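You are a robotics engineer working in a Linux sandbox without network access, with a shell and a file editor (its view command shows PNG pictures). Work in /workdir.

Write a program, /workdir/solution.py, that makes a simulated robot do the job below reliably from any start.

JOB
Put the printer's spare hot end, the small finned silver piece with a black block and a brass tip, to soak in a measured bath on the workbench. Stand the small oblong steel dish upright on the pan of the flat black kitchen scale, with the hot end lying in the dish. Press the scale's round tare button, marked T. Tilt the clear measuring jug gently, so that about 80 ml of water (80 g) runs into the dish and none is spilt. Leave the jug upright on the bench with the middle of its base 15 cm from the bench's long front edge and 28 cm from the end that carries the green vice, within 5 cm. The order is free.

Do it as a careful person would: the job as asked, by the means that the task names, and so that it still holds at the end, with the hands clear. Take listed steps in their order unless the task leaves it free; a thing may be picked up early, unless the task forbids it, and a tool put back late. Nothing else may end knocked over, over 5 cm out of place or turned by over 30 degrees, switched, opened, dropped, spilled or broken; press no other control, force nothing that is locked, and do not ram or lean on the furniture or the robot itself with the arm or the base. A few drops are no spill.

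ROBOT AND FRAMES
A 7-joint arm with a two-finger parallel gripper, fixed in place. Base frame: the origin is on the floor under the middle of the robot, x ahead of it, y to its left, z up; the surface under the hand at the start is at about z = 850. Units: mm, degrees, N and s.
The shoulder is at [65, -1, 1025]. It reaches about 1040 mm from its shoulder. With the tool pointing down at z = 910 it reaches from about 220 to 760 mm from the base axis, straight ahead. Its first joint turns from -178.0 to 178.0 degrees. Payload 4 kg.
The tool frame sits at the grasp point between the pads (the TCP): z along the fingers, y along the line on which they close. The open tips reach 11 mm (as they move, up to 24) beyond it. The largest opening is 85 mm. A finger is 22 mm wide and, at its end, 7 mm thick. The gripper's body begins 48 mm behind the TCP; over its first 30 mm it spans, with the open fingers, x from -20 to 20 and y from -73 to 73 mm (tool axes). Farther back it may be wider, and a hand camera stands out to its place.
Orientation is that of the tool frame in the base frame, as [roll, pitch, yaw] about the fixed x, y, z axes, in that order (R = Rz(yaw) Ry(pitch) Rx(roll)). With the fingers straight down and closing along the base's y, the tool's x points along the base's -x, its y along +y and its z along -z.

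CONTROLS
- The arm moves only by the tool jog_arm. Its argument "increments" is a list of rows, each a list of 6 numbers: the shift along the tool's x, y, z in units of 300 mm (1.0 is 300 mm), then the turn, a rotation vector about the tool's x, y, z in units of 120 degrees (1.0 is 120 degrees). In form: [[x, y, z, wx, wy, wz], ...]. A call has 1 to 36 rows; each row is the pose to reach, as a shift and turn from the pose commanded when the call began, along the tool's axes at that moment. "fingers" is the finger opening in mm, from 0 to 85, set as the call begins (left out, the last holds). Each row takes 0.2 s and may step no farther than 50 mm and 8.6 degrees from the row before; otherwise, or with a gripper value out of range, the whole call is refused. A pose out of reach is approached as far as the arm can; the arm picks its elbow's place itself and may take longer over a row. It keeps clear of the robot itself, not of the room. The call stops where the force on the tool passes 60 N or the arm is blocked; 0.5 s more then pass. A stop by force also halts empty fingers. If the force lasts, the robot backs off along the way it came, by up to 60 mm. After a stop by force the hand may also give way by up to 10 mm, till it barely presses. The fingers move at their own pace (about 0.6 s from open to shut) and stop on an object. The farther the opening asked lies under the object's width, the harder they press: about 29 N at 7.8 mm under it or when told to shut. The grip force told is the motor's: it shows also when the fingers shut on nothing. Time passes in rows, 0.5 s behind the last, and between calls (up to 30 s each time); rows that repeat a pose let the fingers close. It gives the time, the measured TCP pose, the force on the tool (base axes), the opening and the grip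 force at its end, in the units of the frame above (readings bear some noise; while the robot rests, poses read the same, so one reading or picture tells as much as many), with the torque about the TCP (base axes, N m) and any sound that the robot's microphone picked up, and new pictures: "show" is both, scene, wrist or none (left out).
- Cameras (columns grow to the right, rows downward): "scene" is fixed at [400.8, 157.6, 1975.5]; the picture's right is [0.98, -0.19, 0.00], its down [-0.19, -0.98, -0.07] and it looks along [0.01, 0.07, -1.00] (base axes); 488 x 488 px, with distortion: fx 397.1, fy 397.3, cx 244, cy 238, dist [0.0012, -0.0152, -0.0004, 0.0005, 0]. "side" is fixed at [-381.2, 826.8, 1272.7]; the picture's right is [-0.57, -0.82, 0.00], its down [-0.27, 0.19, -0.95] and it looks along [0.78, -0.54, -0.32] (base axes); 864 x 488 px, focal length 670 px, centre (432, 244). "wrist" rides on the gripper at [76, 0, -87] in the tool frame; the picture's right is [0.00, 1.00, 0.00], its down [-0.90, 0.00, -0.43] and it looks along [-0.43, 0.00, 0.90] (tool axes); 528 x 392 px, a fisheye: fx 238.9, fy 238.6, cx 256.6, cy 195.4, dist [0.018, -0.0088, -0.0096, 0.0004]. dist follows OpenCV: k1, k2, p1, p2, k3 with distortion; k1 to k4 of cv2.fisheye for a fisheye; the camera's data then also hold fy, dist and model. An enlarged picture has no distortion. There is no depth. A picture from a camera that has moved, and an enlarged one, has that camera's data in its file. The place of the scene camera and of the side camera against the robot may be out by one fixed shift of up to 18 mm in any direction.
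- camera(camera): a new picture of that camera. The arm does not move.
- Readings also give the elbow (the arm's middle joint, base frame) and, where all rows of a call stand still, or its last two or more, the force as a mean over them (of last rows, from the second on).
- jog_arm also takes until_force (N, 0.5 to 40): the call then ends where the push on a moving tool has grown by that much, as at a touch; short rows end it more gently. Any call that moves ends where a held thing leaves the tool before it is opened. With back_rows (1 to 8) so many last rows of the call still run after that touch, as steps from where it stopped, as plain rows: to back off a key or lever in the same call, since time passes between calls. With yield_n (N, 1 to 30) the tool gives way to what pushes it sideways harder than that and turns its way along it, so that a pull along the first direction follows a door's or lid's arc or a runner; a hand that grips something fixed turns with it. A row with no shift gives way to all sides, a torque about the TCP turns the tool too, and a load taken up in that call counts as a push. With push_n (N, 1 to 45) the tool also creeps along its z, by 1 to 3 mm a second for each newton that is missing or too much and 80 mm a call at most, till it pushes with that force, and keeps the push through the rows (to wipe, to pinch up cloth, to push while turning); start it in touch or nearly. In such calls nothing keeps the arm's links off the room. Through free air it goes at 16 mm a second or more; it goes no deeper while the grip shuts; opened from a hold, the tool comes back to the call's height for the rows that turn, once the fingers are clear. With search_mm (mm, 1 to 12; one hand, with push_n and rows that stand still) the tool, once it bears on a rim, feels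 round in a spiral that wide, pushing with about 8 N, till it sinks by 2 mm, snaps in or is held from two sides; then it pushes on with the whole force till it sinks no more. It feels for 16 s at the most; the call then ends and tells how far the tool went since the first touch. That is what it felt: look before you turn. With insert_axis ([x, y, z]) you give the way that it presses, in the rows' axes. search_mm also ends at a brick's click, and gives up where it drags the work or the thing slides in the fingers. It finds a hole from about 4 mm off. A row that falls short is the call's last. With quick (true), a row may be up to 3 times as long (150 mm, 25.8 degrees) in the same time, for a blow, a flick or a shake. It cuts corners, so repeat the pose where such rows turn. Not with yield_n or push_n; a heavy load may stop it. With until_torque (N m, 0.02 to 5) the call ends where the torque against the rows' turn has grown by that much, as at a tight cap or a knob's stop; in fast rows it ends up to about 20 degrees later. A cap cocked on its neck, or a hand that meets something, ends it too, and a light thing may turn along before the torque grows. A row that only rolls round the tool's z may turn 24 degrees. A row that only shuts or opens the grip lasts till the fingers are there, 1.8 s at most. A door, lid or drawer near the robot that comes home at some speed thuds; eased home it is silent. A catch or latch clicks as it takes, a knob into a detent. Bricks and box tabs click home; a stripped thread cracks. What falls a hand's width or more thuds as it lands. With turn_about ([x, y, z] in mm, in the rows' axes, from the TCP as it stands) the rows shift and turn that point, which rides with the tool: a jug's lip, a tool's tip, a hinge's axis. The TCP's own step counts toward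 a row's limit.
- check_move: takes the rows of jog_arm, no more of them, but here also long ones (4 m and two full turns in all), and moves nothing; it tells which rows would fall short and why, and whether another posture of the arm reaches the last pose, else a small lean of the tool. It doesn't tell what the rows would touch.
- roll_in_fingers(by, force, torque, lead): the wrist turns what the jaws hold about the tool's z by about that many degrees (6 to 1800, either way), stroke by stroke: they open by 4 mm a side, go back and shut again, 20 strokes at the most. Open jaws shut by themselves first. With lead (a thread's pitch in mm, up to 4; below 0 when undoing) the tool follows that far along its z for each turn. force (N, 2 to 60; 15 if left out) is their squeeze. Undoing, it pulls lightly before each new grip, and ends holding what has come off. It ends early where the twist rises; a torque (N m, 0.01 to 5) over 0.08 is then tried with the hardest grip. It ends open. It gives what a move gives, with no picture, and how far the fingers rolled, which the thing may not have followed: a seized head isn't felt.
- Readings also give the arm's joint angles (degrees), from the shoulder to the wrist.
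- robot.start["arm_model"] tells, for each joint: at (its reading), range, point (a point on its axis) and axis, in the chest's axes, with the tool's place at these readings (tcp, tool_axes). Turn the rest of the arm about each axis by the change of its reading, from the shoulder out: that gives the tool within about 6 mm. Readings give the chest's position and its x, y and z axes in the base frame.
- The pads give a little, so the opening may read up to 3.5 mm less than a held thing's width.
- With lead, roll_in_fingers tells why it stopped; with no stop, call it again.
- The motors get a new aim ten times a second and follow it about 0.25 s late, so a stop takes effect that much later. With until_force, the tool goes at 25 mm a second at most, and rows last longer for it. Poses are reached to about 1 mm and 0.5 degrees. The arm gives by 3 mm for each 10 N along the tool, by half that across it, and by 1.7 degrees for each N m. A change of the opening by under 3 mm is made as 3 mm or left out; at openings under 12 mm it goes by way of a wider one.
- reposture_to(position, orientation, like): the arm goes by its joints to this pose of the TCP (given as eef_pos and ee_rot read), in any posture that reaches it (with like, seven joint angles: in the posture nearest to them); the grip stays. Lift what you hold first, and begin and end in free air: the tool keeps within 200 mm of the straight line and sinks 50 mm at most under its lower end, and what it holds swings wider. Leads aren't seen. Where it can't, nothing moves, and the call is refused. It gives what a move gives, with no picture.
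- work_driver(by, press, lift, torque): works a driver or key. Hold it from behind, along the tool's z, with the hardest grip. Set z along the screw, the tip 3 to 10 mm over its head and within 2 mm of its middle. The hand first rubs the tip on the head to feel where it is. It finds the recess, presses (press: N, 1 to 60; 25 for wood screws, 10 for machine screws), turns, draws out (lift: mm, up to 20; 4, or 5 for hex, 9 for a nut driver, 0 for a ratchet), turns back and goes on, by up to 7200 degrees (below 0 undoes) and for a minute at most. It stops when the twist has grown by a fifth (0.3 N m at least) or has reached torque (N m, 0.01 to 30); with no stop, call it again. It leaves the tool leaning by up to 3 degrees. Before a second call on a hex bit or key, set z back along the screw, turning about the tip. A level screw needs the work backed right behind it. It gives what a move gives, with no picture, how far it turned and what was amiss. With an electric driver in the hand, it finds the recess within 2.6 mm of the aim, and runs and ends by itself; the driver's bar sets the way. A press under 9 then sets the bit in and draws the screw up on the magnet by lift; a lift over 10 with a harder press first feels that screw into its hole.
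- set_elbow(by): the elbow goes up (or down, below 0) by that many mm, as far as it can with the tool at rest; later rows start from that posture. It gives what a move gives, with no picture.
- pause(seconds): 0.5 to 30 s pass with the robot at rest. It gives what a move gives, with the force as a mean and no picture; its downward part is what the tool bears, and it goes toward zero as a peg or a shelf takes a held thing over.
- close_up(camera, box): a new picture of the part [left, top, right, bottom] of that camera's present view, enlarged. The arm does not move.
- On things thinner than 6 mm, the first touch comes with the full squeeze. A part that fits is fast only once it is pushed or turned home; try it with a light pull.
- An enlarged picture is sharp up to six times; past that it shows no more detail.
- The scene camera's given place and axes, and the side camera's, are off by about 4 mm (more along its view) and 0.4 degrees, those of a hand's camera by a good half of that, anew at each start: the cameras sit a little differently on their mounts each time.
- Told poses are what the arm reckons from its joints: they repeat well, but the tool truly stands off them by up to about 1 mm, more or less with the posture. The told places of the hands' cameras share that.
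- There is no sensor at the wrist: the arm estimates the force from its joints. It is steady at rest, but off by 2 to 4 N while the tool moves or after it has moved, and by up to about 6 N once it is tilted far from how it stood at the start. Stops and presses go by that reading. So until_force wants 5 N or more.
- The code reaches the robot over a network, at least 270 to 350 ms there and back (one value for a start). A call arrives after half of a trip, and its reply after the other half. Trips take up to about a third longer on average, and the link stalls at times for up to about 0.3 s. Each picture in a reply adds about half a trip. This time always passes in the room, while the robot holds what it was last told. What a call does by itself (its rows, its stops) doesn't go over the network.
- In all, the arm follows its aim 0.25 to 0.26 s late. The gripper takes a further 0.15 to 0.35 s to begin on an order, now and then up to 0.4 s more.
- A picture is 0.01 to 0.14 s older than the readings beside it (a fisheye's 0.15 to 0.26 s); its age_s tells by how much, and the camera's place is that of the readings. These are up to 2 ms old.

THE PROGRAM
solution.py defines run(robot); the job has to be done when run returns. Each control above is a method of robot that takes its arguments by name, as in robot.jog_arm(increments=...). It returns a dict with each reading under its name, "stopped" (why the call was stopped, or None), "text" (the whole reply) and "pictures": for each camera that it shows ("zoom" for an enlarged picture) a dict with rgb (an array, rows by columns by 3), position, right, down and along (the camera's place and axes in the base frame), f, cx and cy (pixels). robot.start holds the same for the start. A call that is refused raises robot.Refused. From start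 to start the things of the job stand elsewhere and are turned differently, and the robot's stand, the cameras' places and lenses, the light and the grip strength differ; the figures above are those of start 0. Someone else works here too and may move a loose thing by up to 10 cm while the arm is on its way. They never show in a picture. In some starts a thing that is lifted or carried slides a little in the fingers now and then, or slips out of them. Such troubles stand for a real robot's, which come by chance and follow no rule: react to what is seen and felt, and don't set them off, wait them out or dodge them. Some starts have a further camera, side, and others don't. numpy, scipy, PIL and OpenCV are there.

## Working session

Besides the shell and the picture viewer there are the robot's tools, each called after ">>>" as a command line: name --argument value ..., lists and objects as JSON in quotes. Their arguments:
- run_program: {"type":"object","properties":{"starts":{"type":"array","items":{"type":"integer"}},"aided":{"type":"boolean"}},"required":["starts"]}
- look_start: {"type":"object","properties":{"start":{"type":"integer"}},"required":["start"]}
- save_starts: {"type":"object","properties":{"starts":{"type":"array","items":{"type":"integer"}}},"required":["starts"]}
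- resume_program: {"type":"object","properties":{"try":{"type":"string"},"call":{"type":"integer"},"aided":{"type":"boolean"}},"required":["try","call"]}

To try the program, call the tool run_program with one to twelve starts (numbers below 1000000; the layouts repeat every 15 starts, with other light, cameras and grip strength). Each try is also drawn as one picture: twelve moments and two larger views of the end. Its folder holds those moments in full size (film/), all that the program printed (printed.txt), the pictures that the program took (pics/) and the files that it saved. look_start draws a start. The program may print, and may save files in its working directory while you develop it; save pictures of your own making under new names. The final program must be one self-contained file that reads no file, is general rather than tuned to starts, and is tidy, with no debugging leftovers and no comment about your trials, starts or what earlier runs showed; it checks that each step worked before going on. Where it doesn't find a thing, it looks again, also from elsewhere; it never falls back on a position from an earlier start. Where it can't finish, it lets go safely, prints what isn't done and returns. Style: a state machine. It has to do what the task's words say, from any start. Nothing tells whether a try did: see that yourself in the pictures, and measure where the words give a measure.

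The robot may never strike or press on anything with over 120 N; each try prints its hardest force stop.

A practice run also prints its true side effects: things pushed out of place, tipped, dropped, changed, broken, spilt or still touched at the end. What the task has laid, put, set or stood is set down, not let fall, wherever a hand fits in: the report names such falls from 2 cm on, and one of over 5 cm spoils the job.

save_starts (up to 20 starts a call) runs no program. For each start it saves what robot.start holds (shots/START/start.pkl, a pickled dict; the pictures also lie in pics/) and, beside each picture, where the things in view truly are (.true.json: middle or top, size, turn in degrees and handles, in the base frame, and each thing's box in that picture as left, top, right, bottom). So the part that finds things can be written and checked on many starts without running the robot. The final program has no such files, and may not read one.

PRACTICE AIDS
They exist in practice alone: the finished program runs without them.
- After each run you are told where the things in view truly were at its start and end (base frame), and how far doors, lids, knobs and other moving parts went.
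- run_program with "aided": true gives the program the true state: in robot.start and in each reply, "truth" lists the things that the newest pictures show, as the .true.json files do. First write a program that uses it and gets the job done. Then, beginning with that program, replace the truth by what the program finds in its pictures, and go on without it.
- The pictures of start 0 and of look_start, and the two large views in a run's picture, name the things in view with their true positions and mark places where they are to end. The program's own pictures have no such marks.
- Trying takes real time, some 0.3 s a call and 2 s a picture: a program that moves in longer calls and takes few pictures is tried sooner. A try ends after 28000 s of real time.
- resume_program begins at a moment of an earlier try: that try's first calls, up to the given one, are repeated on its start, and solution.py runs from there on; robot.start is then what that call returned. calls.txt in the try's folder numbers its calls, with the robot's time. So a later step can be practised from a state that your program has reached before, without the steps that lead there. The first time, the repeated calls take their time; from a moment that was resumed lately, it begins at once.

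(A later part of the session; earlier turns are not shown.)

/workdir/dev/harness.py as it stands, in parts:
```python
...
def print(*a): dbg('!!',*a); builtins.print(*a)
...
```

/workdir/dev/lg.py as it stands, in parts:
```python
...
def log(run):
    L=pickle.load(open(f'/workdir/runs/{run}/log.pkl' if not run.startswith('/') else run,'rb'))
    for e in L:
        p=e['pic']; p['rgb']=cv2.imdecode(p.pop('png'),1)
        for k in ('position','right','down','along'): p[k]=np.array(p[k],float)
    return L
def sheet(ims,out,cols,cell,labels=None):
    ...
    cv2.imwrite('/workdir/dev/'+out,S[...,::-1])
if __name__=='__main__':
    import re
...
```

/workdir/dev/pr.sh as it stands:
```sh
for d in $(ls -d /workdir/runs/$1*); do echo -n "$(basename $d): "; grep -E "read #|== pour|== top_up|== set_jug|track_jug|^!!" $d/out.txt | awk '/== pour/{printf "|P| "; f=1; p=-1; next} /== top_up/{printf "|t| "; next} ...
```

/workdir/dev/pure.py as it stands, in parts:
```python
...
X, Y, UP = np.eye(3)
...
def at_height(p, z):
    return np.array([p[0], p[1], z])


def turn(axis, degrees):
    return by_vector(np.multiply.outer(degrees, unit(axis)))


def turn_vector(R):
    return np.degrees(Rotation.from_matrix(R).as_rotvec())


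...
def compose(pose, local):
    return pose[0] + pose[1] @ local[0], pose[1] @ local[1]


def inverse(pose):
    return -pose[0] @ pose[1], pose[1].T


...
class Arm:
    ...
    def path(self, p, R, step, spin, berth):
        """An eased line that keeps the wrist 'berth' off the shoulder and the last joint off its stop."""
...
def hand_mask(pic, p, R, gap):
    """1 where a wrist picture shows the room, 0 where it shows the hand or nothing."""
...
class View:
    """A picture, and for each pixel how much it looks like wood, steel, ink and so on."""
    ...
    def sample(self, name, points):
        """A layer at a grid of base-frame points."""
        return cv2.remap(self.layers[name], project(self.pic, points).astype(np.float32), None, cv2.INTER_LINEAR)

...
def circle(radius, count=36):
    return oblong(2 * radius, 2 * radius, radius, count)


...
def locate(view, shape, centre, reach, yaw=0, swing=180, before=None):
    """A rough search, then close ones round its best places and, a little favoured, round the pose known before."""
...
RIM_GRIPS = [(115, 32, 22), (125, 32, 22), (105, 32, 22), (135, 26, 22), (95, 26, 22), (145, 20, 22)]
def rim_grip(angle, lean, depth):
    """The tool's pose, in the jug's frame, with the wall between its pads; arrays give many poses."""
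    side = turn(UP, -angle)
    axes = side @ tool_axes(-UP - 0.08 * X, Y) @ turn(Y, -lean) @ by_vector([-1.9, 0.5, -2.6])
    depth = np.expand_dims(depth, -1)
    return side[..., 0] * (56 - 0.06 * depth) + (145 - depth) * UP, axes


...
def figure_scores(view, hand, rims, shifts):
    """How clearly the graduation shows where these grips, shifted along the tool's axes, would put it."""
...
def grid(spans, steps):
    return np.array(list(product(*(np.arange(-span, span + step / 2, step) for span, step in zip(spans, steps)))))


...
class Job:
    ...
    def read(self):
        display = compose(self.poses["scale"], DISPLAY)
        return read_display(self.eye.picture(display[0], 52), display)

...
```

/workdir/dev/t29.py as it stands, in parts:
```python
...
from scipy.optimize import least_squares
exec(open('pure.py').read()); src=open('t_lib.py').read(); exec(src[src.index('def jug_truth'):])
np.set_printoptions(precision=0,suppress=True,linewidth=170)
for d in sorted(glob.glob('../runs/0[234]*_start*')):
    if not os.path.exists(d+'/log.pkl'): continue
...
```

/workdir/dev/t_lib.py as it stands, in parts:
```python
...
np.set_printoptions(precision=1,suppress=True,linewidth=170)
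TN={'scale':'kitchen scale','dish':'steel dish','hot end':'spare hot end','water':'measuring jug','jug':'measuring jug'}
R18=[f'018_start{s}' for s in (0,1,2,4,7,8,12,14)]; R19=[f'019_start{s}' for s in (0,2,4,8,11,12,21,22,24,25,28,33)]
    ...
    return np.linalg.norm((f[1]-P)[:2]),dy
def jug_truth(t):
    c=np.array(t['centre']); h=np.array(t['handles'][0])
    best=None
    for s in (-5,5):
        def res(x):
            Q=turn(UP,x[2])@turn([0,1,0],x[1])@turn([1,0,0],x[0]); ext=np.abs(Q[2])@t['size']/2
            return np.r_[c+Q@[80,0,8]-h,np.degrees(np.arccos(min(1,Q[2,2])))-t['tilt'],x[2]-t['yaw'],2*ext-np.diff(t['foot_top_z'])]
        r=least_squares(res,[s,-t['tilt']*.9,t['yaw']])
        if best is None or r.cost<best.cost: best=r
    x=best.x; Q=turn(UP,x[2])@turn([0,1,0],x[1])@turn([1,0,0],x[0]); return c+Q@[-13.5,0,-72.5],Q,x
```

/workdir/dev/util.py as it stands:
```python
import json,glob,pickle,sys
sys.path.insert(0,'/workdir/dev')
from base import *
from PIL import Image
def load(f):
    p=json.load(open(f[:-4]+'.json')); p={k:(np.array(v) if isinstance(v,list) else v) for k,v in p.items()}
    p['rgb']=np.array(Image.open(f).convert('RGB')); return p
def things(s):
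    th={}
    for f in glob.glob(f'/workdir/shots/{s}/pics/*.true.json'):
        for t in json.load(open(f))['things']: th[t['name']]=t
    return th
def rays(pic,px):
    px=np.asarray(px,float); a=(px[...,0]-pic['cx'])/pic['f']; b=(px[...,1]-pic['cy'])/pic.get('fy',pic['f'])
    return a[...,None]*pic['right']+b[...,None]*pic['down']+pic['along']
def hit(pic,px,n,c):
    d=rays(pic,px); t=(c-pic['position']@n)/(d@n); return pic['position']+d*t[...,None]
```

```bash
cd /workdir/dev; nproc; cat > t30.py <<'E'
from lg import log
import sys,glob,os,pickle
from scipy.optimize import least_squares
from multiprocessing import Pool
exec(open('pure.py').read()); src=open('t_lib.py').read(); exec(src[src.index('def jug_truth'):])
np.set_printoptions(precision=0,suppress=True,linewidth=170)
def one(d):
    out=[]
    try: L=log(d[8:])
    except Exception: return out
    rim=None
    for e in L:
        t=e['truth'].get('measuring jug')
        if not (t and 'figures' in e['tag']): continue
        o,Q,x=jug_truth(t); hand=(e['p'],e['R'])
        view=View(e['pic'],e['tint'],hand_mask(e['pic'],e['p'],e['R'],e['gap']))
        if e['tag'].split()[1]=='fetch_jug/see_figures':
            jug=e['poses']['jug']
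            rim0=min(RIM_GRIPS,key=lambda r:np.linalg.norm(turn_vector(compose(jug,rim_grip(*r))[1].T@e['R'])))
            shifts=grid((7,7,7),(1,1,1)); sc=figure_scores(view,hand,rim0,shifts)
            shift=shifts[(sc-0.001*np.linalg.norm(shifts,axis=1)).argmax()]; rim=np.array(rim0,float); score=sc.max()
        elif rim is not None:
            r=np.r_[rim[:2],2]
            for spans,steps in (((12,16,28),(3,2,2)),((3,2,2),(1,.5,.5))):
                rims=r+grid(spans,steps); sc=figure_scores(view,hand,rims,shift)
                change=np.maximum(rims-rim,[-np.inf,-np.inf,0])
                r=rims[(sc-0.003*np.linalg.norm(change,axis=1)).argmax()]
            score=sc.max(); est=r
            if score>0.18: rim=r
        else: continue
        est=rim if 'fetch_jug/see' in e['tag'] else r
        P=compose(hand,inverse(rim_grip(*est)))
        out.append((d[8:],e['tag'][:20],score,est,P[0]-o,145-(Q.T@(e['p']-o))[2],e['gap']))
    return out
if __name__=='__main__':
    ds=[d for d in sorted(glob.glob('../runs/0[234]*_start*')) if os.path.exists(d+'/log.pkl') and int(d[8:11])>=27]
    with Pool(4) as p: R=sum(p.map(one,ds),[])
    pickle.dump(R,open('/tmp/t30.pkl','wb'))
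    print(len(R))
    for r in R:
        if r[2]<0.27 or np.linalg.norm(r[4])>16 or r[5]<4: print(r[0],r[1],'%.2f'%r[2],r[3],'err',r[4],'true depth %.0f'%r[5],r[6])
E
time python3 t30.py
```

```text
2
572
027_start25 63 set_jug/carry/tra 0.27 [111.  36.  10.] err [ 10. -11.   1.] true depth 10 7.2
027_start25 78 bring_jug/carry/t 0.55 [116.  36.   4.] err [ 5. -7.  2.] true depth 4 6.1
027_start25 80 set_jug/carry/tra 0.51 [116.  35.   4.] err [ 5. -7.  2.] true depth 3 6.1
027_start25 81 set_jug/carry/tra 0.38 [116.  36.   4.] err [ 4. -9.  3.] true depth 3 6.1
027_start25 82 set_jug/carry/tra 0.32 [116.  35.   4.] err [ 4. -7.  2.] true depth 4 6.1
027_start25 83 set_jug/carry/tra 0.27 [113.  38.  -4.] err [ 19. -15.   4.] true depth -3 6.5
027_start25 157 set_jug/carry/tr 0.25 [119.  23.   6.] err [ 2. -5.  2.] true depth 4 5.8
027_start25 158 set_jug/carry/tr 0.29 [120.  23.   4.] err [ 3. -6.  3.] true depth 2 4.7
027_start44 44 bring_jug/carry/t 0.30 [121.  30.  -2.] err [ 2. -5.  5.] true depth -7 4.8
027_start44 45 bring_jug/carry/t 0.26 [122.  29.  -2.] err [-3. -9.  6.] true depth -10 4.8
027_start44 46 bring_jug/carry/t 0.31 [122.  29.  -2.] err [ 2. -4.  6.] true depth -6 4.4
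027_start44 47 bring_jug/carry/t 0.08 [116.  28. -14.] err [51. 41.  3.] true depth -6 10.7
029_start2 133 set_jug/carry/tr 0.25 [117.  22.  20.] err [-0. -3.  2.] true depth 18 5.5
029_start44 50 bring_jug/carry/t 0.25 [114.  32.  22.] err [ 1. -2. -1.] true depth 24 8.0
029_start44 119 set_jug/carry/tr 0.26 [119.  22.  25.] err [-2. -1.  4.] true depth 20 5.7
035_start56 33 fetch_jug/see_fig 0.23 [115.  32.  22.] err [-0. -1. -1.] true depth 23 8.1
035_start56 34 bring_jug/carry/t 0.21 [115.  32.  23.] err [-0. -2. -0.] true depth 23 8.1
035_start56 35 bring_jug/carry/t 0.19 [114.  32.  22.] err [-0. -2. -1.] true depth 23 8.1
035_start56 36 bring_jug/carry/t 0.23 [116.  28.  22.] err [1. 1. 2.] true depth 23 6.8
035_start56 37 bring_jug/carry/t 0.23 [120.  27.  23.] err [-3. -2.  4.] true depth 18 6.5
035_start56 38 bring_jug/carry/t 0.27 [117.  28.  22.] err [-3. -4.  1.] true depth 18 6.5
035_start56 99 set_jug/carry/tra 0.27 [120.  24.  24.] err [-0. -1.  5.] true depth 20 5.9
035_start56 100 set_jug/carry/tr 0.20 [122.  24.  26.] err [-5. -3.  6.] true depth 18 5.9
035_start56 101 set_jug/carry/tr 0.25 [121.  24.  24.] err [-3. -3.  4.] true depth 18 5.9
035_start58 52 fetch_jug/see_fig 0.24 [115.  32.  22.] err [-2. -2. -0.] true depth 21 8.0
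035_start58 53 bring_jug/carry/t 0.25 [106.  43.  -2.] err [ 23. -27.  13.] true depth -7 7.6
035_start58 54 recover/free_hand 0.26 [106.  43.  -2.] err [ 24. -27.  12.] true depth -6 7.6
035_start58 55 recover/free_hand 0.17 [108.  42.  -5.] err [ 20. -31.   5.] true depth -12 7.6
035_start58 56 recover/free_hand 0.28 [114.  39.  21.] err [ 23. -19.  31.] true depth -7 7.6
035_start58 57 recover/free_hand 0.16 [112.  42.  -5.] err [ 13. -35.   7.] true depth -14 7.6
035_start58 64 fetch_jug/see_fig 0.23 [115.  32.  22.] err [-1. -2. -1.] true depth 23 8.0
035_start58 65 bring_jug/carry/t 0.23 [114.  32.  22.] err [-0.  1. -0.] true depth 23 8.0
035_start58 66 bring_jug/carry/t 0.30 [112.  43.  -4.] err [ 16. -14.  11.] true depth -7 6.5
035_start58 67 recover/free_hand 0.14 [106.  49. -10.] err [ 46. -32.   9.] true depth -10 8.0
035_start58 128 set_jug/carry/tr 0.24 [123.  20.   6.] err [ 1. -2.  1.] true depth 6 5.1
035_start58 129 recover/free_han 0.30 [123.  20.   6.] err [-1. -3.  2.] true depth 4 5.1
041_start25 87 pour/tip_on/follo 0.19 [120.  12.   8.] err [  7. -11.   7.] true depth 11 4.3
041_start25 88 recover/free_hand 0.23 [119.  12.   7.] err [  9. -12.  -2.] true depth 12 4.3
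041_start25 89 recover/free_hand 0.20 [120.  12.   8.] err [ 10. -10.  -1.] true depth 12 4.7
041_start25 90 recover/free_hand 0.16 [120.  12.   8.] err [  9. -12.   0.] true depth 11 4.7
041_start25 205 fetch_jug/see_fi 0.26 [115.  32.  22.] err [-1.  0.  0.] true depth 22 7.9
041_start25 243 recover/free_han 0.24 [123.  14.  20.] err [-4. -2.  5.] true depth 15 4.7
041_start25 244 recover/free_han 0.21 [122.  14.  18.] err [-3. -1.  3.] true depth 15 4.7
041_start25 304 recover/free_han 0.22 [120.  18.  24.] err [-1. -1.  2.] true depth 22 5.0
041_start25 311 fetch_jug/see_fi 0.27 [115.  32.  22.] err [-2. -3. -0.] true depth 21 7.6
041_start25 312 bring_jug/carry/ 0.24 [113.  32.  22.] err [-0. -2. -1.] true depth 22 7.6
041_start25 379 set_jug/carry/tr 0.26 [119.  23.  24.] err [-4. -2.  4.] true depth 19 5.8
041_start25 380 set_jug/carry/tr 0.25 [119.  23.  24.] err [-4. -2.  3.] true depth 19 5.8
041_start25 381 set_jug/carry/tr 0.23 [120.  21.  18.] err [-2. -0.  3.] true depth 15 5.8
041_start54 46 bring_jug/carry/t 0.31 [115.  38. -18.] err [  9. -29.   8.] true depth -26 8.1
041_start54 47 bring_jug/carry/t 0.34 [120.  34. -10.] err [ 12. -13.   9.] true depth -15 4.1
041_start54 48 recover/free_hand 0.09 [119.  35. -22.] err [60. -2.  6.] true depth -15 6.4
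041_start54 49 recover/free_hand 0.09 [118.  33. -22.] err [60.  2.  5.] true depth -15 6.4
041_start56 34 fetch_jug/see_fig 0.23 [115.  32.  22.] err [-1. -2. -1.] true depth 23 8.1
041_start56 35 bring_jug/carry/t 0.22 [115.  32.  22.] err [ 1. -2. -1.] true depth 24 8.1
041_start56 36 bring_jug/carry/t 0.20 [114.  33.  22.] err [-1. -4. -1.] true depth 21 8.1
041_start56 37 bring_jug/carry/t 0.19 [114.  32.  22.] err [ 1. -2. -1.] true depth 24 8.1
041_start56 38 bring_jug/carry/t 0.21 [114.  32.  22.] err [-0. -2. -1.] true depth 23 8.1
041_start56 39 bring_jug/carry/t 0.23 [114.  32.  22.] err [-1. -3. -2.] true depth 23 8.1
041_start56 78 set_jug/carry/tra 0.27 [114.  32.  23.] err [ 0. -2. -1.] true depth 24 7.8
041_start56 79 set_jug/carry/tra 0.21 [113.  32.  22.] err [ 1. -3. -2.] true depth 24 7.8
041_start56 80 set_jug/carry/tra 0.24 [113.  32.  22.] err [ 0. -2. -1.] true depth 24 7.8
041_start58 52 fetch_jug/see_fig 0.25 [115.  32.  22.] err [ 1. -2. -1.] true depth 23 8.0
041_start58 53 bring_jug/carry/t 0.23 [114.  32.  22.] err [-1. -1. -1.] true depth 23 8.0
041_start58 54 bring_jug/carry/t 0.22 [113.  34.   2.] err [  9. -20.   5.] true depth -4 7.2
041_start58 55 recover/free_hand 0.23 [112.  35.   2.] err [ 17. -18.   5.] true depth -0 7.2
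041_start58 56 recover/free_hand 0.15 [106.  41.  -2.] err [ 32. -28.   6.] true depth -3 8.0
041_start58 65 fetch_jug/see_fig 0.25 [115.  32.  22.] err [ 1. -1.  0.] true depth 23 7.6
041_start58 66 bring_jug/carry/t 0.27 [113.  31.  22.] err [ 0. -2. -1.] true depth 23 7.6
041_start58 67 bring_jug/carry/t 0.27 [117.  26.  22.] err [-1. -1.  3.] true depth 20 6.5
041_start58 109 set_jug/carry/tr 0.26 [120.  19.  22.] err [-2. -5.  4.] true depth 16 5.5
041_start58 110 set_jug/carry/tr 0.23 [120.  19.  20.] err [-2. -4.  4.] true depth 16 5.5
041_start63 34 bring_jug/carry/t 0.29 [124.  27. -21.] err [-2.  1. -0.] true depth -20 2.7
041_start63 35 bring_jug/carry/t 0.33 [124.  30. -19.] err [ 0. -1.  2.] true depth -21 2.7
041_start63 36 bring_jug/carry/t 0.34 [122.  33. -21.] err [ 2. -6.  2.] true depth -23 3.0
041_start63 37 bring_jug/carry/t 0.42 [119.  38. -21.] err [11. -8.  4.] true depth -21 3.0
041_start63 38 bring_jug/carry/t 0.47 [119.  38. -20.] err [10. -6.  5.] true depth -20 3.0
041_start63 39 bring_jug/follow_ 0.43 [115.  40. -22.] err [ 20. -12.   9.] true depth -19 3.0
041_start63 40 recover/free_hand 0.09 [115.  40. -26.] err [41. 37.  4.] true depth -18 3.4
041_start63 41 recover/free_hand 0.17 [109.  53. -26.] err [ 48. -22.  12.] true depth -21 3.0
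041_start63 42 recover/free_hand 0.25 [113.  46. -24.] err [ 34. -19.   9.] true depth -23 3.0
041_start63 50 bring_jug/carry/t 0.37 [122.  32.   6.] err [ 2. -4.  2.] true depth 4 5.7
041_start63 51 recover/free_hand 0.40 [123.  32.   6.] err [ 2. -4.  3.] true depth 4 5.7
041_start65 33 fetch_jug/see_fig 0.24 [115.  32.  22.] err [-1. -2. -1.] true depth 23 7.6
041_start65 34 bring_jug/carry/t 0.25 [113.  32.  22.] err [-1. -2. -1.] true depth 22 7.6
041_start65 35 bring_jug/carry/t 0.26 [112.  32.  22.] err [-1. -2.  0.] true depth 21 7.6
041_start65 36 bring_jug/carry/t 0.26 [110.  33.  20.] err [-0. -3. -2.] true depth 22 7.6
041_start65 37 bring_jug/carry/t 0.26 [111.  32.  22.] err [ 1. -1. -1.] true depth 24 7.6
041_start65 82 set_jug/carry/tra 0.26 [118.  24.  25.] err [-2. -2.  4.] true depth 21 5.5
real	0m50.651s
user	1m30.463s
sys	0m8.018s
```

```bash
cd /workdir/dev; bash pr.sh 041 | cut -c1-600
```

```text
041_start25: |P| ~ ~ ~ ~ ! ~ ~ ~ None@None ! None@None ~ ~ ~ ~ ~ |P| ~ 2@42.5 ~ 8@37.0 |t| 10@31.0 . ~ ! ~ ~ ~ None@None 10@None . ~ ~ ~ ~ ~ |P| 10@22.1 . . . . . . . . . . . . . . . . . . . . . . ~ 18@41.8 22@43.9 |t| 67@37.0 . ~ 68@38.9 . . . . . . . . . . . ~ . . ! ~ ~ ~ None@None 68@None . ~ ~ ~ ~ ~ |P| 68@18.4 . |t| . . ~ . . . . . . . . . . . . . . . . . . . . . . . . . . . . . ~ . . . . . . . . . . . . . . . ~ 69@43.3 . . 70@44.8 72@45.2 75@45.5 80@45.7 |t| 82@35.7 81@35.7 |J| None@None 81@None . ! 
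041_start49: |P| 3@36.0 17@38.5 |t| 69@31.5 . 76@39.5 |t| . . |J| None@None 76@None . ! 
041_start53: |P| 3@38.5 17@41.0 |t| 71@34.0 . 72@42.0 73@42.3 76@42.7 |t| 77@32.7 . |J| None@None 77@None . ! 
041_start54: |P| 2@38.4 23@40.9 |t| 62@33.4 66@33.4 . 69@41.5 . 72@42.3 75@42.6 81@42.8 |t| 85@32.8 . |J| None@None 85@None . ! 
041_start55: |P| 2@47.5 16@50.0 |t| 82@43.1 . |J| None@None 82@None . ! 
041_start56: |P| ~ 3@47.6 19@50.1 |t| 85@43.0 . |J| None@None 85@None . ! 
041_start57: |P| ~ 3@34.4 8@36.9 |t| 62@30.9 . 68@39.1 . . 70@40.1 72@40.5 76@40.8 |t| 80@30.8 . |J| None@None 80@None . ! 
041_start58: |P| 2@34.8 12@37.3 |t| 62@30.8 . 69@39.0 |t| 70@29.0 . . . . . . . . 71@40.3 74@40.7 76@40.9 79@41.1 |t| 81@31.1 . |J| None@None 81@None . ! 
041_start63: |P| ~ ~ ~ 4@39.4 10@41.9 |t| 59@35.6 60@35.6 ~ 61@41.6 . 62@43.0 . 63@44.0 68@44.5 70@44.8 74@45.2 79@45.3 |t| 82@35.3 . |J| None@None 82@None . ! 
041_start64: |P| ~ ~ 2@37.0 15@39.5 |t| 60@32.8 . ~ . ~ . . . . . . 61@39.7 ~ 66@38.4 . . 67@39.8 68@40.3 71@40.7 73@41.0 77@41.3 |t| 82@31.3 . |J| None@None 82@None . ! 
041_start65: |P| ~ 8@44.4 31@46.5 |t| 77@38.3 . |J| None@None 77@None . ! 
041_start66: |P| ~ ~ 3@43.1 ~ 33@44.1 |t| 46@36.1 . 48@44.6 . 51@45.6 55@46.1 59@46.6 68@47.1 76@47.2 |t| 80@37.2 . |J| None@None 80@None . ! 
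```

```bash
cd /workdir/dev; cat t27.py; python3 t27.py 041 2>&1 | tail -30 | cut -c1-250
```

```text
from lg import log
import sys,glob
from scipy.optimize import least_squares
exec(open('pure.py').read()); src=open('t_lib.py').read(); exec(src[src.index('def jug_truth'):])
np.set_printoptions(precision=1,suppress=True,linewidth=170)
for d in sum([sorted(glob.glob('/workdir/runs/'+a+'*')) for a in sys.argv[1:]],[]):
  r=d.split('/')[-1]; D=None; out=[]
  for e in log(r):
    t=e['truth'].get('measuring jug'); D=e['truth'].get('steel dish',D)
    if t and D and t['tilt']>20 and 'dish' in (e['poses'] or {}):
        o,Q,x=jug_truth(t); de=e['poses']['dish']; dt=facing_like((np.array(D['centre'])-14*UP,turn(UP,D['yaw'])),de)
        h,G=Q.T@(e['p']-o),Q.T@e['R']
        f=least_squares(lambda c:np.r_[rim_grip(*c)[0]-h,2*turn_vector(G.T@rim_grip(*c)[1])],RIM_GRIPS[0])
        ax=dt[1].T@Q[:,2]
        out.append(' '.join(map(str,[r,e['tag'][:24].ljust(24),'tilt',t['tilt'],'lip',dt[1].T@(o+Q@LIP-dt[0]),'dish err',(dt[1].T@(de[0]-dt[0]))[:2],'low %.0f swing %.0f'%(wrap(bearing(-Q[2])-180),-wrap(bearing(ax)-180)),'rim',f.x,f.fun[3:]/2,'gap',e['gap']])))
  seen=None
  for o in out[-2:]: print(o)
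041_start25 376 top_up/settle/read   tilt 38 lip [-11.3  -0.3 108.6] dish err [-0.9 -4.8] low 1 swing 3 rim [119.7  24.1  19. ] [ 0.7  0.1 -1.3] gap 6.5
041_start25 377 top_up/settle/read   tilt 38 lip [-12.   -0.6 109.1] dish err [-0.9 -4.8] low -1 swing 5 rim [120.   24.3  20.8] [ 0.1  0.  -1. ] gap 6.5
041_start49 63 top_up/settle/read    tilt 29 lip [ -5.5  -2.5 133.6] dish err [-4.4 -1.2] low -4 swing -2 rim [121.7  28.9  23.8] [-0.4 -0.  -0.5] gap 6.8
041_start49 64 top_up/settle/read    tilt 29 lip [ -5.1  -7.1 133.1] dish err [-4.4 -1.2] low 3 swing -10 rim [122.   27.1  20.1] [ 2.7  0.2 -1.6] gap 6.8
041_start53 67 top_up/settle/read    tilt 33 lip [ -6.2  -4.8 123. ] dish err [ 1.5 -3. ] low -4 swing 1 rim [120.5  27.5  21.7] [ 0.   0.  -0.7] gap 6.5
041_start53 68 top_up/settle/read    tilt 33 lip [ -6.2  -5.2 121.2] dish err [ 1.5 -3. ] low -3 swing 1 rim [120.7  28.1  20.8] [ 0.3  0.  -0.9] gap 6.5
041_start54 94 top_up/settle/read    tilt 34 lip [ -4.   12.4 118.1] dish err [1.7 1.7] low -2 swing 7 rim [118.5  28.1  14.4] [-1.8 -0.1 -0.3] gap 6.1
041_start54 95 top_up/settle/read    tilt 34 lip [ -4.   12.4 118.1] dish err [1.7 1.7] low -2 swing 7 rim [118.6  28.4  14.3] [-1.8 -0.1 -0.3] gap 6.1
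041_start55 86 top_up/settle/read    tilt 43 lip [-14.   -4.5 101.1] dish err [2.  0.6] low -5 swing 9 rim [122.1  32.9  18.2] [ 0.1  0.  -1. ] gap 6.9
041_start55 87 top_up/settle/read    tilt 43 lip [-14.   -4.5 101.1] dish err [2.  0.6] low -5 swing 9 rim [122.2  32.9  18. ] [ 0.1  0.  -0.9] gap 6.9
041_start56 75 top_up/settle/read    tilt 42 lip [-11.9   5.5 104.2] dish err [2.1 2.1] low -1 swing 10 rim [112.5  31.   23.9] [-0.7 -0.   0.3] gap 7.8
041_start56 76 top_up/settle/read    tilt 42 lip [-11.9   5.5 104.2] dish err [2.1 2.1] low -1 swing 10 rim [112.5  31.1  24. ] [-0.7 -0.   0.4] gap 7.8
041_start57 69 top_up/settle/read    tilt 31 lip [ -5.    6.4 132. ] dish err [-1.1  2.7] low 4 swing -2 rim [115.7  30.3  22.8] [ 0.5  0.  -0.5] gap 7.6
041_start57 70 top_up/settle/read    tilt 31 lip [ -5.1   6.  130.2] dish err [-1.1  2.7] low 4 swing -2 rim [115.7  30.5  21.7] [ 0.8  0.1 -0.7] gap 7.6
041_start58 106 top_up/settle/read   tilt 28 lip [  0.    8.2 127.4] dish err [3.7 3.4] low 6 swing -5 rim [118.   19.3  16.7] [ 0.5  0.1 -0.9] gap 5.5
041_start58 107 top_up/settle/read   tilt 28 lip [  0.    8.2 127.4] dish err [3.7 3.4] low 6 swing -5 rim [118.   19.2  16.5] [ 0.5  0.1 -1. ] gap 5.5
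041_start63 112 top_up/settle/read   tilt 35 lip [-13.6 -22.5 112.1] dish err [-2.5 -0.6] low 7 swing -17 rim [126.8  17.8  14.2] [ 9.   0.5 -2.8] gap 7.2
041_start63 113 top_up/settle/read   tilt 35 lip [-13.5 -22.8 112.8] dish err [-2.5 -0.6] low 8 swing -18 rim [126.9  17.2  14.4] [ 9.1  0.5 -2.6] gap 7.2
041_start64 88 top_up/settle/read    tilt 32 lip [ -3.2   3.3 126.7] dish err [0.6 0.6] low 0 swing -1 rim [119.5  25.6  21.7] [ 0.4  0.  -0.8] gap 6.0
041_start64 89 top_up/settle/read    tilt 31 lip [ -3.8   4.9 127.8] dish err [0.6 0.6] low -2 swing 1 rim [119.2  25.7  23.6] [-0.6 -0.  -0.4] gap 6.0
041_start65 78 top_up/settle/read    tilt 39 lip [ -9.5   3.8 106.8] dish err [2.  0.8] low -1 swing 6 rim [118.5  24.4  21.2] [ 0.   0.  -0.7] gap 5.5
041_start65 79 top_up/settle/read    tilt 39 lip [ -9.5   3.8 106.8] dish err [2.  0.8] low -1 swing 6 rim [118.6  24.4  21.2] [ 0.   0.  -0.6] gap 5.5
041_start66 92 top_up/settle/read    tilt 39 lip [-12.6  -4.2 103.1] dish err [ 1.1 -2.7] low -6 swing 6 rim [124.5  25.9  19. ] [-0.1  0.1 -1.9] gap 8.0
041_start66 93 top_up/settle/read    tilt 39 lip [-12.6  -4.2 103.1] dish err [ 1.1 -2.7] low -6 swing 6 rim [124.5  25.8  20.1] [-0.2  0.1 -1.7] gap 8.0
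```

```bash
cd /workdir; grep -h -A14 '== set_jug' runs/0[234]*/out.txt | grep 'lower early' | awk '{print $3}' | sort -n | tr '\n' ' '; echo; grep -A22 '== set_jug' runs/041_start56/out.txt | cut -c1-150; grep -n -B12 -A12 'do not find the jug' runs/041_start25/out.txt | cut -c1-150
```

```text
-1.1 -0.3 -0.2 0.1 0.1 0.3 0.4 0.7 0.7 0.8 1.0 1.1 1.3 1.3 1.4 1.4 1.5 1.5 1.5 1.6 1.8 1.9 2.0 2.0 2.1 2.1 2.1 2.2 2.2 2.3 2.7 2.7 2.7 2.8 3.1 3.3 3.3 3.5 3.8 3.8 4.0 4.1 4.1 4.2 4.2 4.3 4.4 4.7 4.7 5.0 5.1 5.3 5.5 5.7 5.8 6.6 16.0 
== set_jug t=344 cpu=54 [242.4 586.9 991.5] gap 7.8 q [  86.   45.   10.   52.   12.   83. -147.]
    #77 figures 0.33
    #77 figures 0.39
    track_jug (array([113.,  31.,  23.]), array([-4.,  4.,  5.]), 7.8)
    #78 figures 0.24
    #78 figures 0.27
    track_jug (array([114. ,  31.5,  23. ]), array([-4.,  4.,  5.]), 7.8)
    #79 figures 0.21
    #79 figures 0.21
    track_jug (array([113. ,  31.5,  22. ]), array([-4.,  4.,  5.]), 7.8)
    #80 figures 0.23
    #80 figures 0.24
    track_jug (array([113. ,  31.5,  22.5]), array([-4.,  4.,  5.]), 7.8)
    lower early 16.0 gap 6.5
== inspect t=381 cpu=55 [ 559.8  -86.5 1045. ] gap 30.1 q [-16.  43.  18.  52. -34. 109. -36.]
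    #81 look_for locate scale 0.94 [231.2 628.9 850. ] -45 off 1 err [2.3 2.2] 0
    read #82 None tilt None t 393.8 gap 0.0
    read #83 85 tilt None t 395.7 gap 0.0
    read #84 85 tilt None t 395.7 gap 0.0
== check_jug t=396 cpu=56 [ 227.   495.2 1143.7] gap 0.0 q [ 42.  16. -24.  77. -14.  68.  16.]
    #85 look_for locate jug 0.63 [609.1 -58.5 850. ] -40 off 7 err [ 3.1 -1.5] -0
== report t=403 cpu=57 [ 539.3  -58.9 1148.8] gap 0.0 q [ 1. 12. 10. 77. -3. 76.  2.]
!! The job is done.
183-    #152 look_for locate jug 0.47 [147.6 426.3 850. ] -36 off 14 err [-1.2 -4.4] 0
184-    #154 look_for locate jug 0.46 [148.4 426.3 850. ] -36 off 7 err [-0.6 -4. ] 0
185-    #155 look_for locate jug 0.46 [148.4 426.3 850. ] -36 off 1 err [-0.6 -4. ] 0
186-    #156 look_for locate jug 0.46 [148.  427.1 850. ] -38 off 44 err [-1.4 -3.6] -0
187-    #158 look_for locate jug 0.45 [146.8 427.1 850. ] -38 off 2 err [-2.3 -4.3] -0
188-    #159 look_for locate jug 0.46 [147.6 427.1 850. ] -38 off 0 err [-1.7 -3.8] -0
189-    #160 look_for locate jug 0.32 [370.  719.5 850. ] 92 off 19 err [ -0.  363.6] 128
190-    #162 look_for locate jug 0.33 [371.2 715.9 850. ] 94 off 24 err [  3.1 361.4] 132
191-    #163 look_for locate jug 0.42 [269.2 661.1 850. ] -92 off 6 err [-45.4 256.3] -54
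192-    #164 look_for locate jug 0.23 [469.4  62.8 850. ] -40 off 40 err [ 474.6 -101.1] -2
193-    #166 look_for locate jug 0.39 [355.4  52.4 850. ] -164 off 37 err [ 389.8 -178. ] -126
194-    #167 look_for locate jug 0.36 [405.8 -33.2 850. ] 178 off 2 err [ 481.6 -216. ] -146
195:!! fetch jug: I do not find the jug
196-== recover t=657 cpu=134 [ 488.1   79.3 1152.5] gap 0.0 q [22. 12. 16. 75. -4. 88.  4.]
197-== inspect t=657 cpu=134 [ 488.1   79.3 1152.5] gap 0.0 q [22. 12. 16. 75. -4. 88.  4.]
198-    #168 look_for locate scale 0.92 [188.9 660.5 850. ] -45 off 0 err [-0.4 -5.4] 0
199-    read #169 None tilt None t 668.3 gap 0.0
200-    read #170 0 tilt None t 670.2 gap 0.0
201-    read #171 0 tilt None t 670.2 gap 0.0
202-    #172 look_for locate dish 0.94 [198.9 683.4 868. ] -47 off 0 err [-0.9 -4.8] 0
203-== fetch_jug t=673 cpu=136 [ 181.9  591.7 1138.5] gap 0.0 q [ 72.  24. -12.  65.   7.  68.  -4.]
204-    #173 look_for locate jug 0.47 [146.6 426.8 850. ] -36 off 13 err [-2.3 -4.7] 0
205-    #175 look_for locate jug 0.48 [146.6 426.8 850. ] -36 off 2 err [-2.3 -4.7] 0
206-    #176 look_for locate jug 0.46 [146.6 426.8 850. ] -36 off 2 err [-2.3 -4.7] 0
207-    #177 look_for locate jug 0.46 [147.8 426.8 850. ] -36 off 12 err [-1.3 -4. ] 0
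```

```bash
cd /workdir/dev; grep -n 'locate jug' ../runs/041_start25/out.txt | cut -c1-110 | head -60; python3 - <<'E'
from lg import *
L=log('041_start25'); M=log('041_start63')
es=[L[i] for i in (152,154,156,173)]+[M[48],M[57]]
sheet([e['pic']['rgb'] for e in es],'m0.png',3,520,[e['tag'] for e in es])
E
```

```text
4:    #10 look_for locate jug 0.58 [637.7 238.9 850. ] -46 off 2 err [-4.3  0.4] -2
60:    #39 look_for locate jug 0.65 [641.7 237.3 850. ] -47 off 4 err [-4.6 -1. ] -1
154:    #96 look_for locate jug 0.45 [146.6 426.8 850. ] -36 off 13 err [-2.3 -4.7] 0
155:    #98 look_for locate jug 0.45 [146.6 426.8 850. ] -36 off 2 err [-2.3 -4.7] 0
156:    #99 look_for locate jug 0.45 [146.6 426.8 850. ] -36 off 0 err [-2.3 -4.7] 0
157:    #100 look_for locate jug 0.46 [147.8 426.8 850. ] -36 off 12 err [-1.3 -4. ] 0
158:    #102 look_for locate jug 0.46 [147.8 426.8 850. ] -36 off 6 err [-1.3 -4. ] 0
159:    #103 look_for locate jug 0.47 [147.8 426.8 850. ] -36 off 2 err [-1.3 -4. ] 0
160:    #104 look_for locate jug 0.44 [147.4 426.8 850. ] -36 off 12 err [-1.6 -4.2] 0
161:    #106 look_for locate jug 0.44 [147.4 426.8 850. ] -36 off 2 err [-1.6 -4.2] 0
162:    #107 look_for locate jug 0.46 [147.4 426.8 850. ] -36 off 1 err [-1.6 -4.2] 0
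164:    #118 look_for locate jug 0.45 [148.  426.3 850. ] -38 off 10 err [-0.9 -4.2] -0
165:    #120 look_for locate jug 0.46 [147.2 426.3 850. ] -36 off 3 err [-1.5 -4.7] 0
166:    #121 look_for locate jug 0.47 [147.2 426.3 850. ] -38 off 1 err [-1.5 -4.7] -0
167:    #122 look_for locate jug 0.46 [147.2 426.7 850. ] -38 off 9 err [-1.8 -4.4] -0
168:    #124 look_for locate jug 0.46 [148.  426.7 850. ] -36 off 6 err [-1.1 -3.9] 0
169:    #125 look_for locate jug 0.46 [148.  426.3 850. ] -36 off 1 err [-0.9 -4.2] 0
170:    #126 look_for locate jug 0.47 [148.  427.1 850. ] -36 off 41 err [-1.4 -3.6] 0
171:    #128 look_for locate jug 0.47 [148.  427.1 850. ] -38 off 4 err [-1.4 -3.6] -0
172:    #129 look_for locate jug 0.45 [147.2 427.1 850. ] -38 off 1 err [-2. -4.] -0
173:    #130 look_for locate jug 0.33 [352.3 738.5 850. ] -80 off 27 err [-25.6 368.1] -44
174:    #132 look_for locate jug 0.33 [364.7 717.7 850. ] 94 off 39 err [ -3.2 358.9] 132
175:    #133 look_for locate jug 0.41 [265.9 659.7 850. ] -92 off 3 err [-47.2 253.2] -56
176:    #134 look_for locate jug 0.21 [-278.9  760.5  850. ] 178 off 38 err [-542.9    5.8] -146
177:    #136 look_for locate jug 0.22 [-192.5  839.7  850. ] 176 off 41 err [-521.6  121. ] -148
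178:    #137 look_for locate jug 0.37 [-136.5  695.7  850. ] -86 off 1 err [-390.2   39.7] -50
180:    #148 look_for locate jug 0.45 [146.8 426.3 850. ] -38 off 13 err [-1.8 -4.9] -0
181:    #150 look_for locate jug 0.46 [147.6 426.3 850. ] -38 off 2 err [-1.2 -4.4] -0
182:    #151 look_for locate jug 0.46 [146.8 426.3 850. ] -38 off 1 err [-1.8 -4.9] -0
183:    #152 look_for locate jug 0.47 [147.6 426.3 850. ] -36 off 14 err [-1.2 -4.4] 0
184:    #154 look_for locate jug 0.46 [148.4 426.3 850. ] -36 off 7 err [-0.6 -4. ] 0
185:    #155 look_for locate jug 0.46 [148.4 426.3 850. ] -36 off 1 err [-0.6 -4. ] 0
186:    #156 look_for locate jug 0.46 [148.  427.1 850. ] -38 off 44 err [-1.4 -3.6] -0
187:    #158 look_for locate jug 0.45 [146.8 427.1 850. ] -38 off 2 err [-2.3 -4.3] -0
188:    #159 look_for locate jug 0.46 [147.6 427.1 850. ] -38 off 0 err [-1.7 -3.8] -0
189:    #160 look_for locate jug 0.32 [370.  719.5 850. ] 92 off 19 err [ -0.  363.6] 128
190:    #162 look_for locate jug 0.33 [371.2 715.9 850. ] 94 off 24 err [  3.1 361.4] 132
191:    #163 look_for locate jug 0.42 [269.2 661.1 850. ] -92 off 6 err [-45.4 256.3] -54
192:    #164 look_for locate jug 0.23 [469.4  62.8 850. ] -40 off 40 err [ 474.6 -101.1] -2
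193:    #166 look_for locate jug 0.39 [355.4  52.4 850. ] -164 off 37 err [ 389.8 -178. ] -126
194:    #167 look_for locate jug 0.36 [405.8 -33.2 850. ] 178 off 2 err [ 481.6 -216. ] -146
204:    #173 look_for locate jug 0.47 [146.6 426.8 850. ] -36 off 13 err [-2.3 -4.7] 0
205:    #175 look_for locate jug 0.48 [146.6 426.8 850. ] -36 off 2 err [-2.3 -4.7] 0
206:    #176 look_for locate jug 0.46 [146.6 426.8 850. ] -36 off 2 err [-2.3 -4.7] 0
207:    #177 look_for locate jug 0.46 [147.8 426.8 850. ] -36 off 12 err [-1.3 -4. ] 0
208:    #179 look_for locate jug 0.44 [143.8 427.6 850. ] -36 off 3 err [-5.  -5.7] 0
209:    #180 look_for locate jug 0.45 [147.8 426.  850. ] -36 off 2 err [-0.8 -4.6] 0
210:    #181 look_for locate jug 0.44 [147.4 426.8 850. ] -36 off 12 err [-1.6 -4.2] 0
211:    #183 look_for locate jug 0.45 [146.6 426.8 850. ] -36 off 2 err [-2.3 -4.7] 0
212:    #184 look_for locate jug 0.45 [147.4 426.8 850. ] -36 off 1 err [-1.6 -4.2] 0
214:    #193 look_for locate jug 0.46 [146.8 426.6 850. ] -36 off 7 err [-2.  -4.7] 0
215:    #195 look_for locate jug 0.44 [146.8 426.6 850. ] -38 off 2 err [-2.  -4.7] -0
216:    #196 look_for locate jug 0.46 [146.8 426.6 850. ] -38 off 0 err [-2.  -4.7] -0
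217:    #197 look_for locate jug 0.45 [147.6 426.6 850. ] -36 off 7 err [-1.4 -4.2] 0
218:    #199 look_for locate jug 0.47 [147.6 426.6 850. ] -36 off 9 err [-1.4 -4.2] 0
219:    #200 look_for locate jug 0.47 [147.6 426.6 850. ] -38 off 1 err [-1.4 -4.2] -2
220:    #201 look_for locate jug 0.21 [ 29.4 476.1 850. ] -74 off 52 err [-125.6  -35.8] -36
221:    #203 look_for locate jug 0.33 [-48.2 346.5 850. ] -128 off 49 err [-109.5 -186. ] -90
222:    #204 look_for locate jug 0.50 [147.  426.5 850. ] -36 off 41 err [-1.8 -4.6] 0
298:    #250 look_for locate jug 0.51 [146.  430.2 850. ] -47 off 3 err [-1.3 -4.2] 1
```

View /workdir/dev/m0.png

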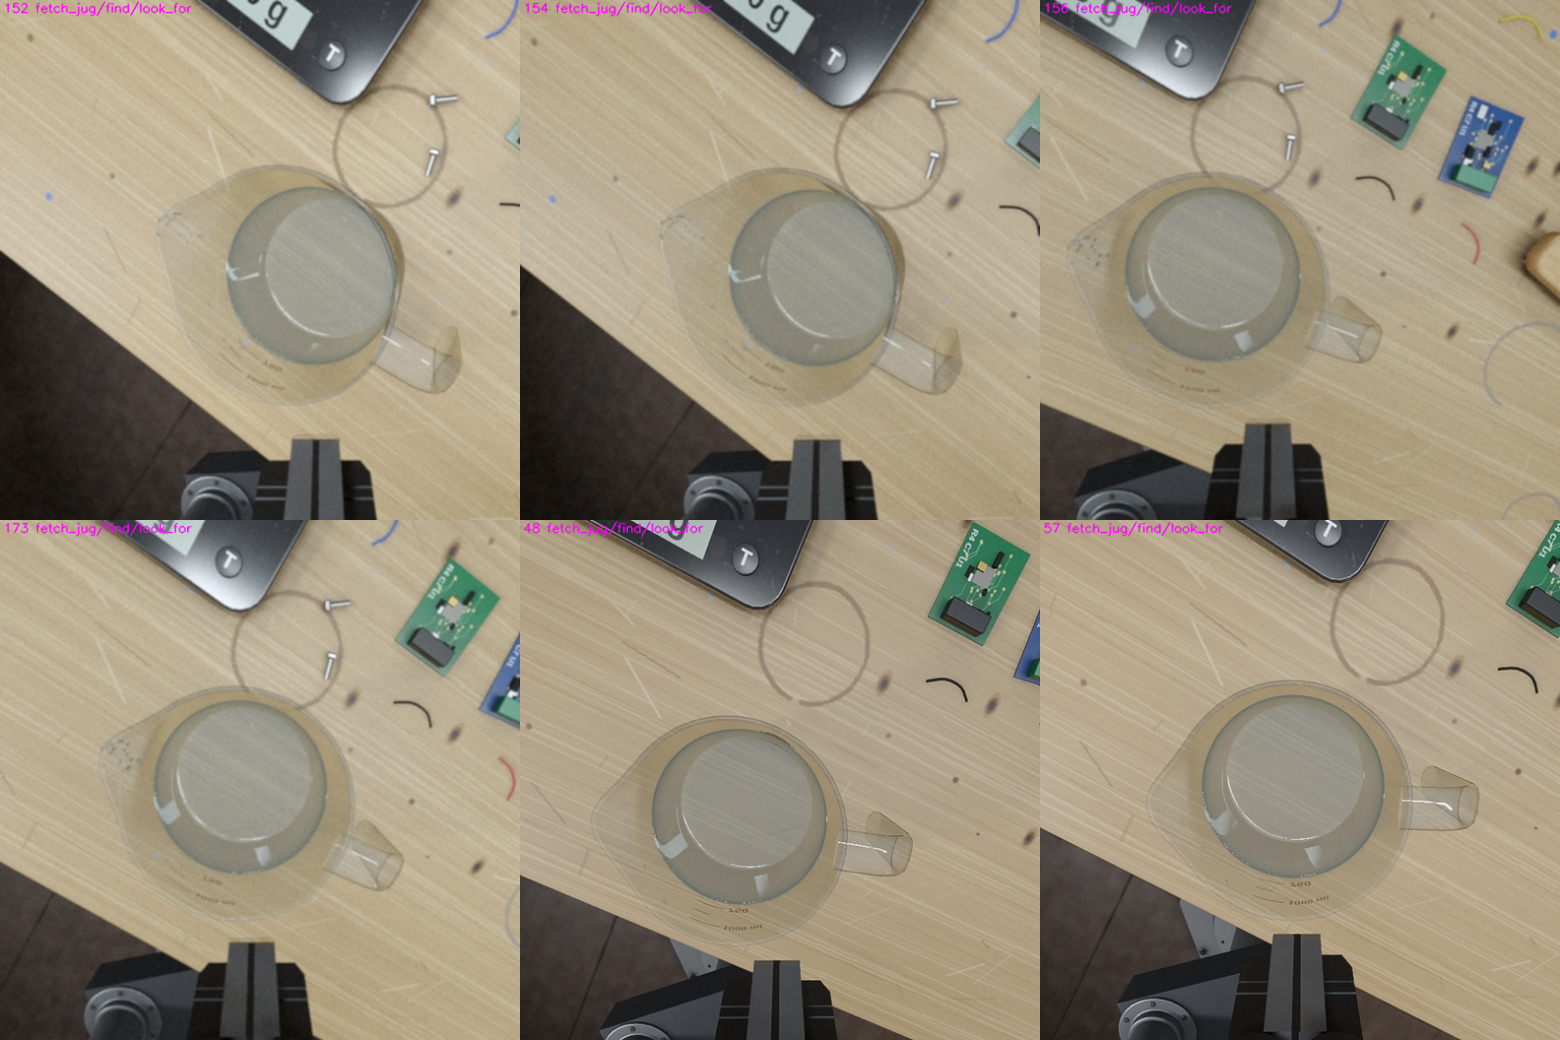

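```bash
cd /workdir/dev; cat > t31.py <<'E'
from lg import log
import sys,glob,os,pickle,re
from multiprocessing import Pool
exec(open('pure.py').read())
def murk(view,place):
    pts=np.c_[np.vstack([circle(34,14),circle(17,7)])[:,:2],np.full(21,40)]+place
    return float(view.sample('murky',pts[None]).mean())
def one(d):
    out=[]
    try: L=log(d[8:])
    except Exception: return out
    idx={}
    for m in re.finditer(r'#(\d+) look_for locate (\w+|hot end) ([\d.]+) \[\s*([-\d.]+)\s+([-\d.]+)\s+([-\d.]+)',open(d+'/out.txt').read()):
        idx[int(m[1])]=(m[2],float(m[3]),np.array([float(m[4]),float(m[5]),850]))
    T=None; nf=0; seen=set()
    for i,e in enumerate(L):
        T=e['truth'].get('measuring jug',T)
        if i not in idx or T is None or e['tint'] is None: continue
        name,sc,place=idx[i]; c=at_height(np.array(T['centre'])-13.5*turn(UP,T['yaw'])[:,0],850)
        true=np.linalg.norm(place-c)<12
        key=(name,true,int(place[0]//40),int(place[1]//40))
        if key in seen: continue
        seen.add(key)
        view=View(e['pic'],e['tint'],hand_mask(e['pic'],e['p'],e['R'],e['gap']))
        if name!='jug':
            if name!='scale' or np.linalg.norm(place-c)<130: continue
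            sc,place,_=locate(view,'jug',place+[40,-30,0],40); true=False
        out.append((d[8:],i,true,sc,murk(view,place),np.linalg.norm(place-c)))
    return out
if __name__=='__main__':
    ds=[d for d in sorted(glob.glob('../runs/0[1234]*_start*')) if os.path.exists(d+'/log.pkl') and int(d[8:11])>=20]
    with Pool(2) as p: R=sum(p.map(one,ds),[])
    pickle.dump(R,open('/tmp/t31.pkl','wb'))
    print('true',sorted((round(r[3],2),round(r[4],2)) for r in R if r[2])[:30])
    print('true murk',sorted((round(r[4],2),round(r[3],2),r[0]) for r in R if r[2])[:20])
    print('false',sorted((round(r[3],2),round(r[4],2),int(r[5])) for r in R if not r[2])[::-1][:50])
E
time python3 t31.py
```

```text
true [(0.45, 1.0), (0.54, 0.9), (0.55, 0.9), (0.55, 0.91), (0.55, 1.0), (0.55, 1.0), (0.56, 0.88), (0.56, 0.9), (0.56, 1.0), (0.56, 1.0), (0.57, 0.92), (0.57, 1.0), (0.58, 0.87), (0.58, 0.9), (0.58, 1.0), (0.58, 1.0), (0.59, 0.91), (0.59, 1.0), (0.59, 1.0), (0.59, 1.0), (0.6, 0.81), (0.6, 0.91), (0.6, 0.94), (0.6, 0.94), (0.61, 0.9), (0.61, 0.94), (0.62, 0.9), (0.62, 0.9), (0.62, 0.97), (0.63, 0.93)]
true murk [(0.79, 0.71, '027_start34'), (0.81, 0.6, '021_start3'), (0.86, 0.66, '041_start66'), (0.87, 0.58, '027_start25'), (0.87, 0.67, '021_start1'), (0.88, 0.56, '021_start25'), (0.89, 0.71, '027_start2'), (0.9, 0.54, '021_start25'), (0.9, 0.55, '022_start25'), (0.9, 0.56, '022_start25'), (0.9, 0.58, '021_start20'), (0.9, 0.61, '022_start20'), (0.9, 0.62, '021_start22'), (0.9, 0.62, '027_start22'), (0.9, 0.7, '035_start66'), (0.9, 0.74, '035_start53'), (0.91, 0.55, '027_start25'), (0.91, 0.59, '021_start28'), (0.91, 0.6, '027_start36'), (0.91, 0.64, '041_start49')]
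false [(0.42, 0.11, 177), (0.41, 0.07, 257), (0.41, 0.06, 147), (0.41, 0.04, 242), (0.4, 0.16, 235), (0.39, 0.06, 428), (0.38, 0.04, 616), (0.38, 0.01, 617), (0.38, 0.01, 608), (0.38, 0.0, 609), (0.38, 0.0, 601), (0.37, 0.02, 181), (0.37, 0.01, 392), (0.37, 0.0, 612), (0.37, 0.0, 605), (0.37, 0.0, 604), (0.36, 0.65, 188), (0.36, 0.65, 188), (0.36, 0.17, 304), (0.36, 0.12, 527), (0.36, 0.0, 609), (0.36, 0.0, 609), (0.36, 0.0, 606), (0.35, 0.02, 605), (0.35, 0.01, 607), (0.35, 0.0, 615), (0.35, 0.0, 610), (0.35, 0.0, 606), (0.35, 0.0, 606), (0.35, 0.0, 605), (0.35, 0.0, 602), (0.35, 0.0, 601), (0.34, 0.1, 335), (0.34, 0.04, 222), (0.34, 0.01, 612), (0.34, 0.0, 617), (0.34, 0.0, 614), (0.34, 0.0, 612), (0.34, 0.0, 609), (0.34, 0.0, 607), (0.34, 0.0, 606), (0.34, 0.0, 606), (0.33, 0.66, 38), (0.33, 0.42, 368), (0.33, 0.37, 215), (0.33, 0.26, 358), (0.33, 0.21, 327), (0.33, 0.0, 611), (0.33, 0.0, 610), (0.33, 0.0, 609)]
real	0m47.021s
user	1m16.730s
sys	0m5.046s
```

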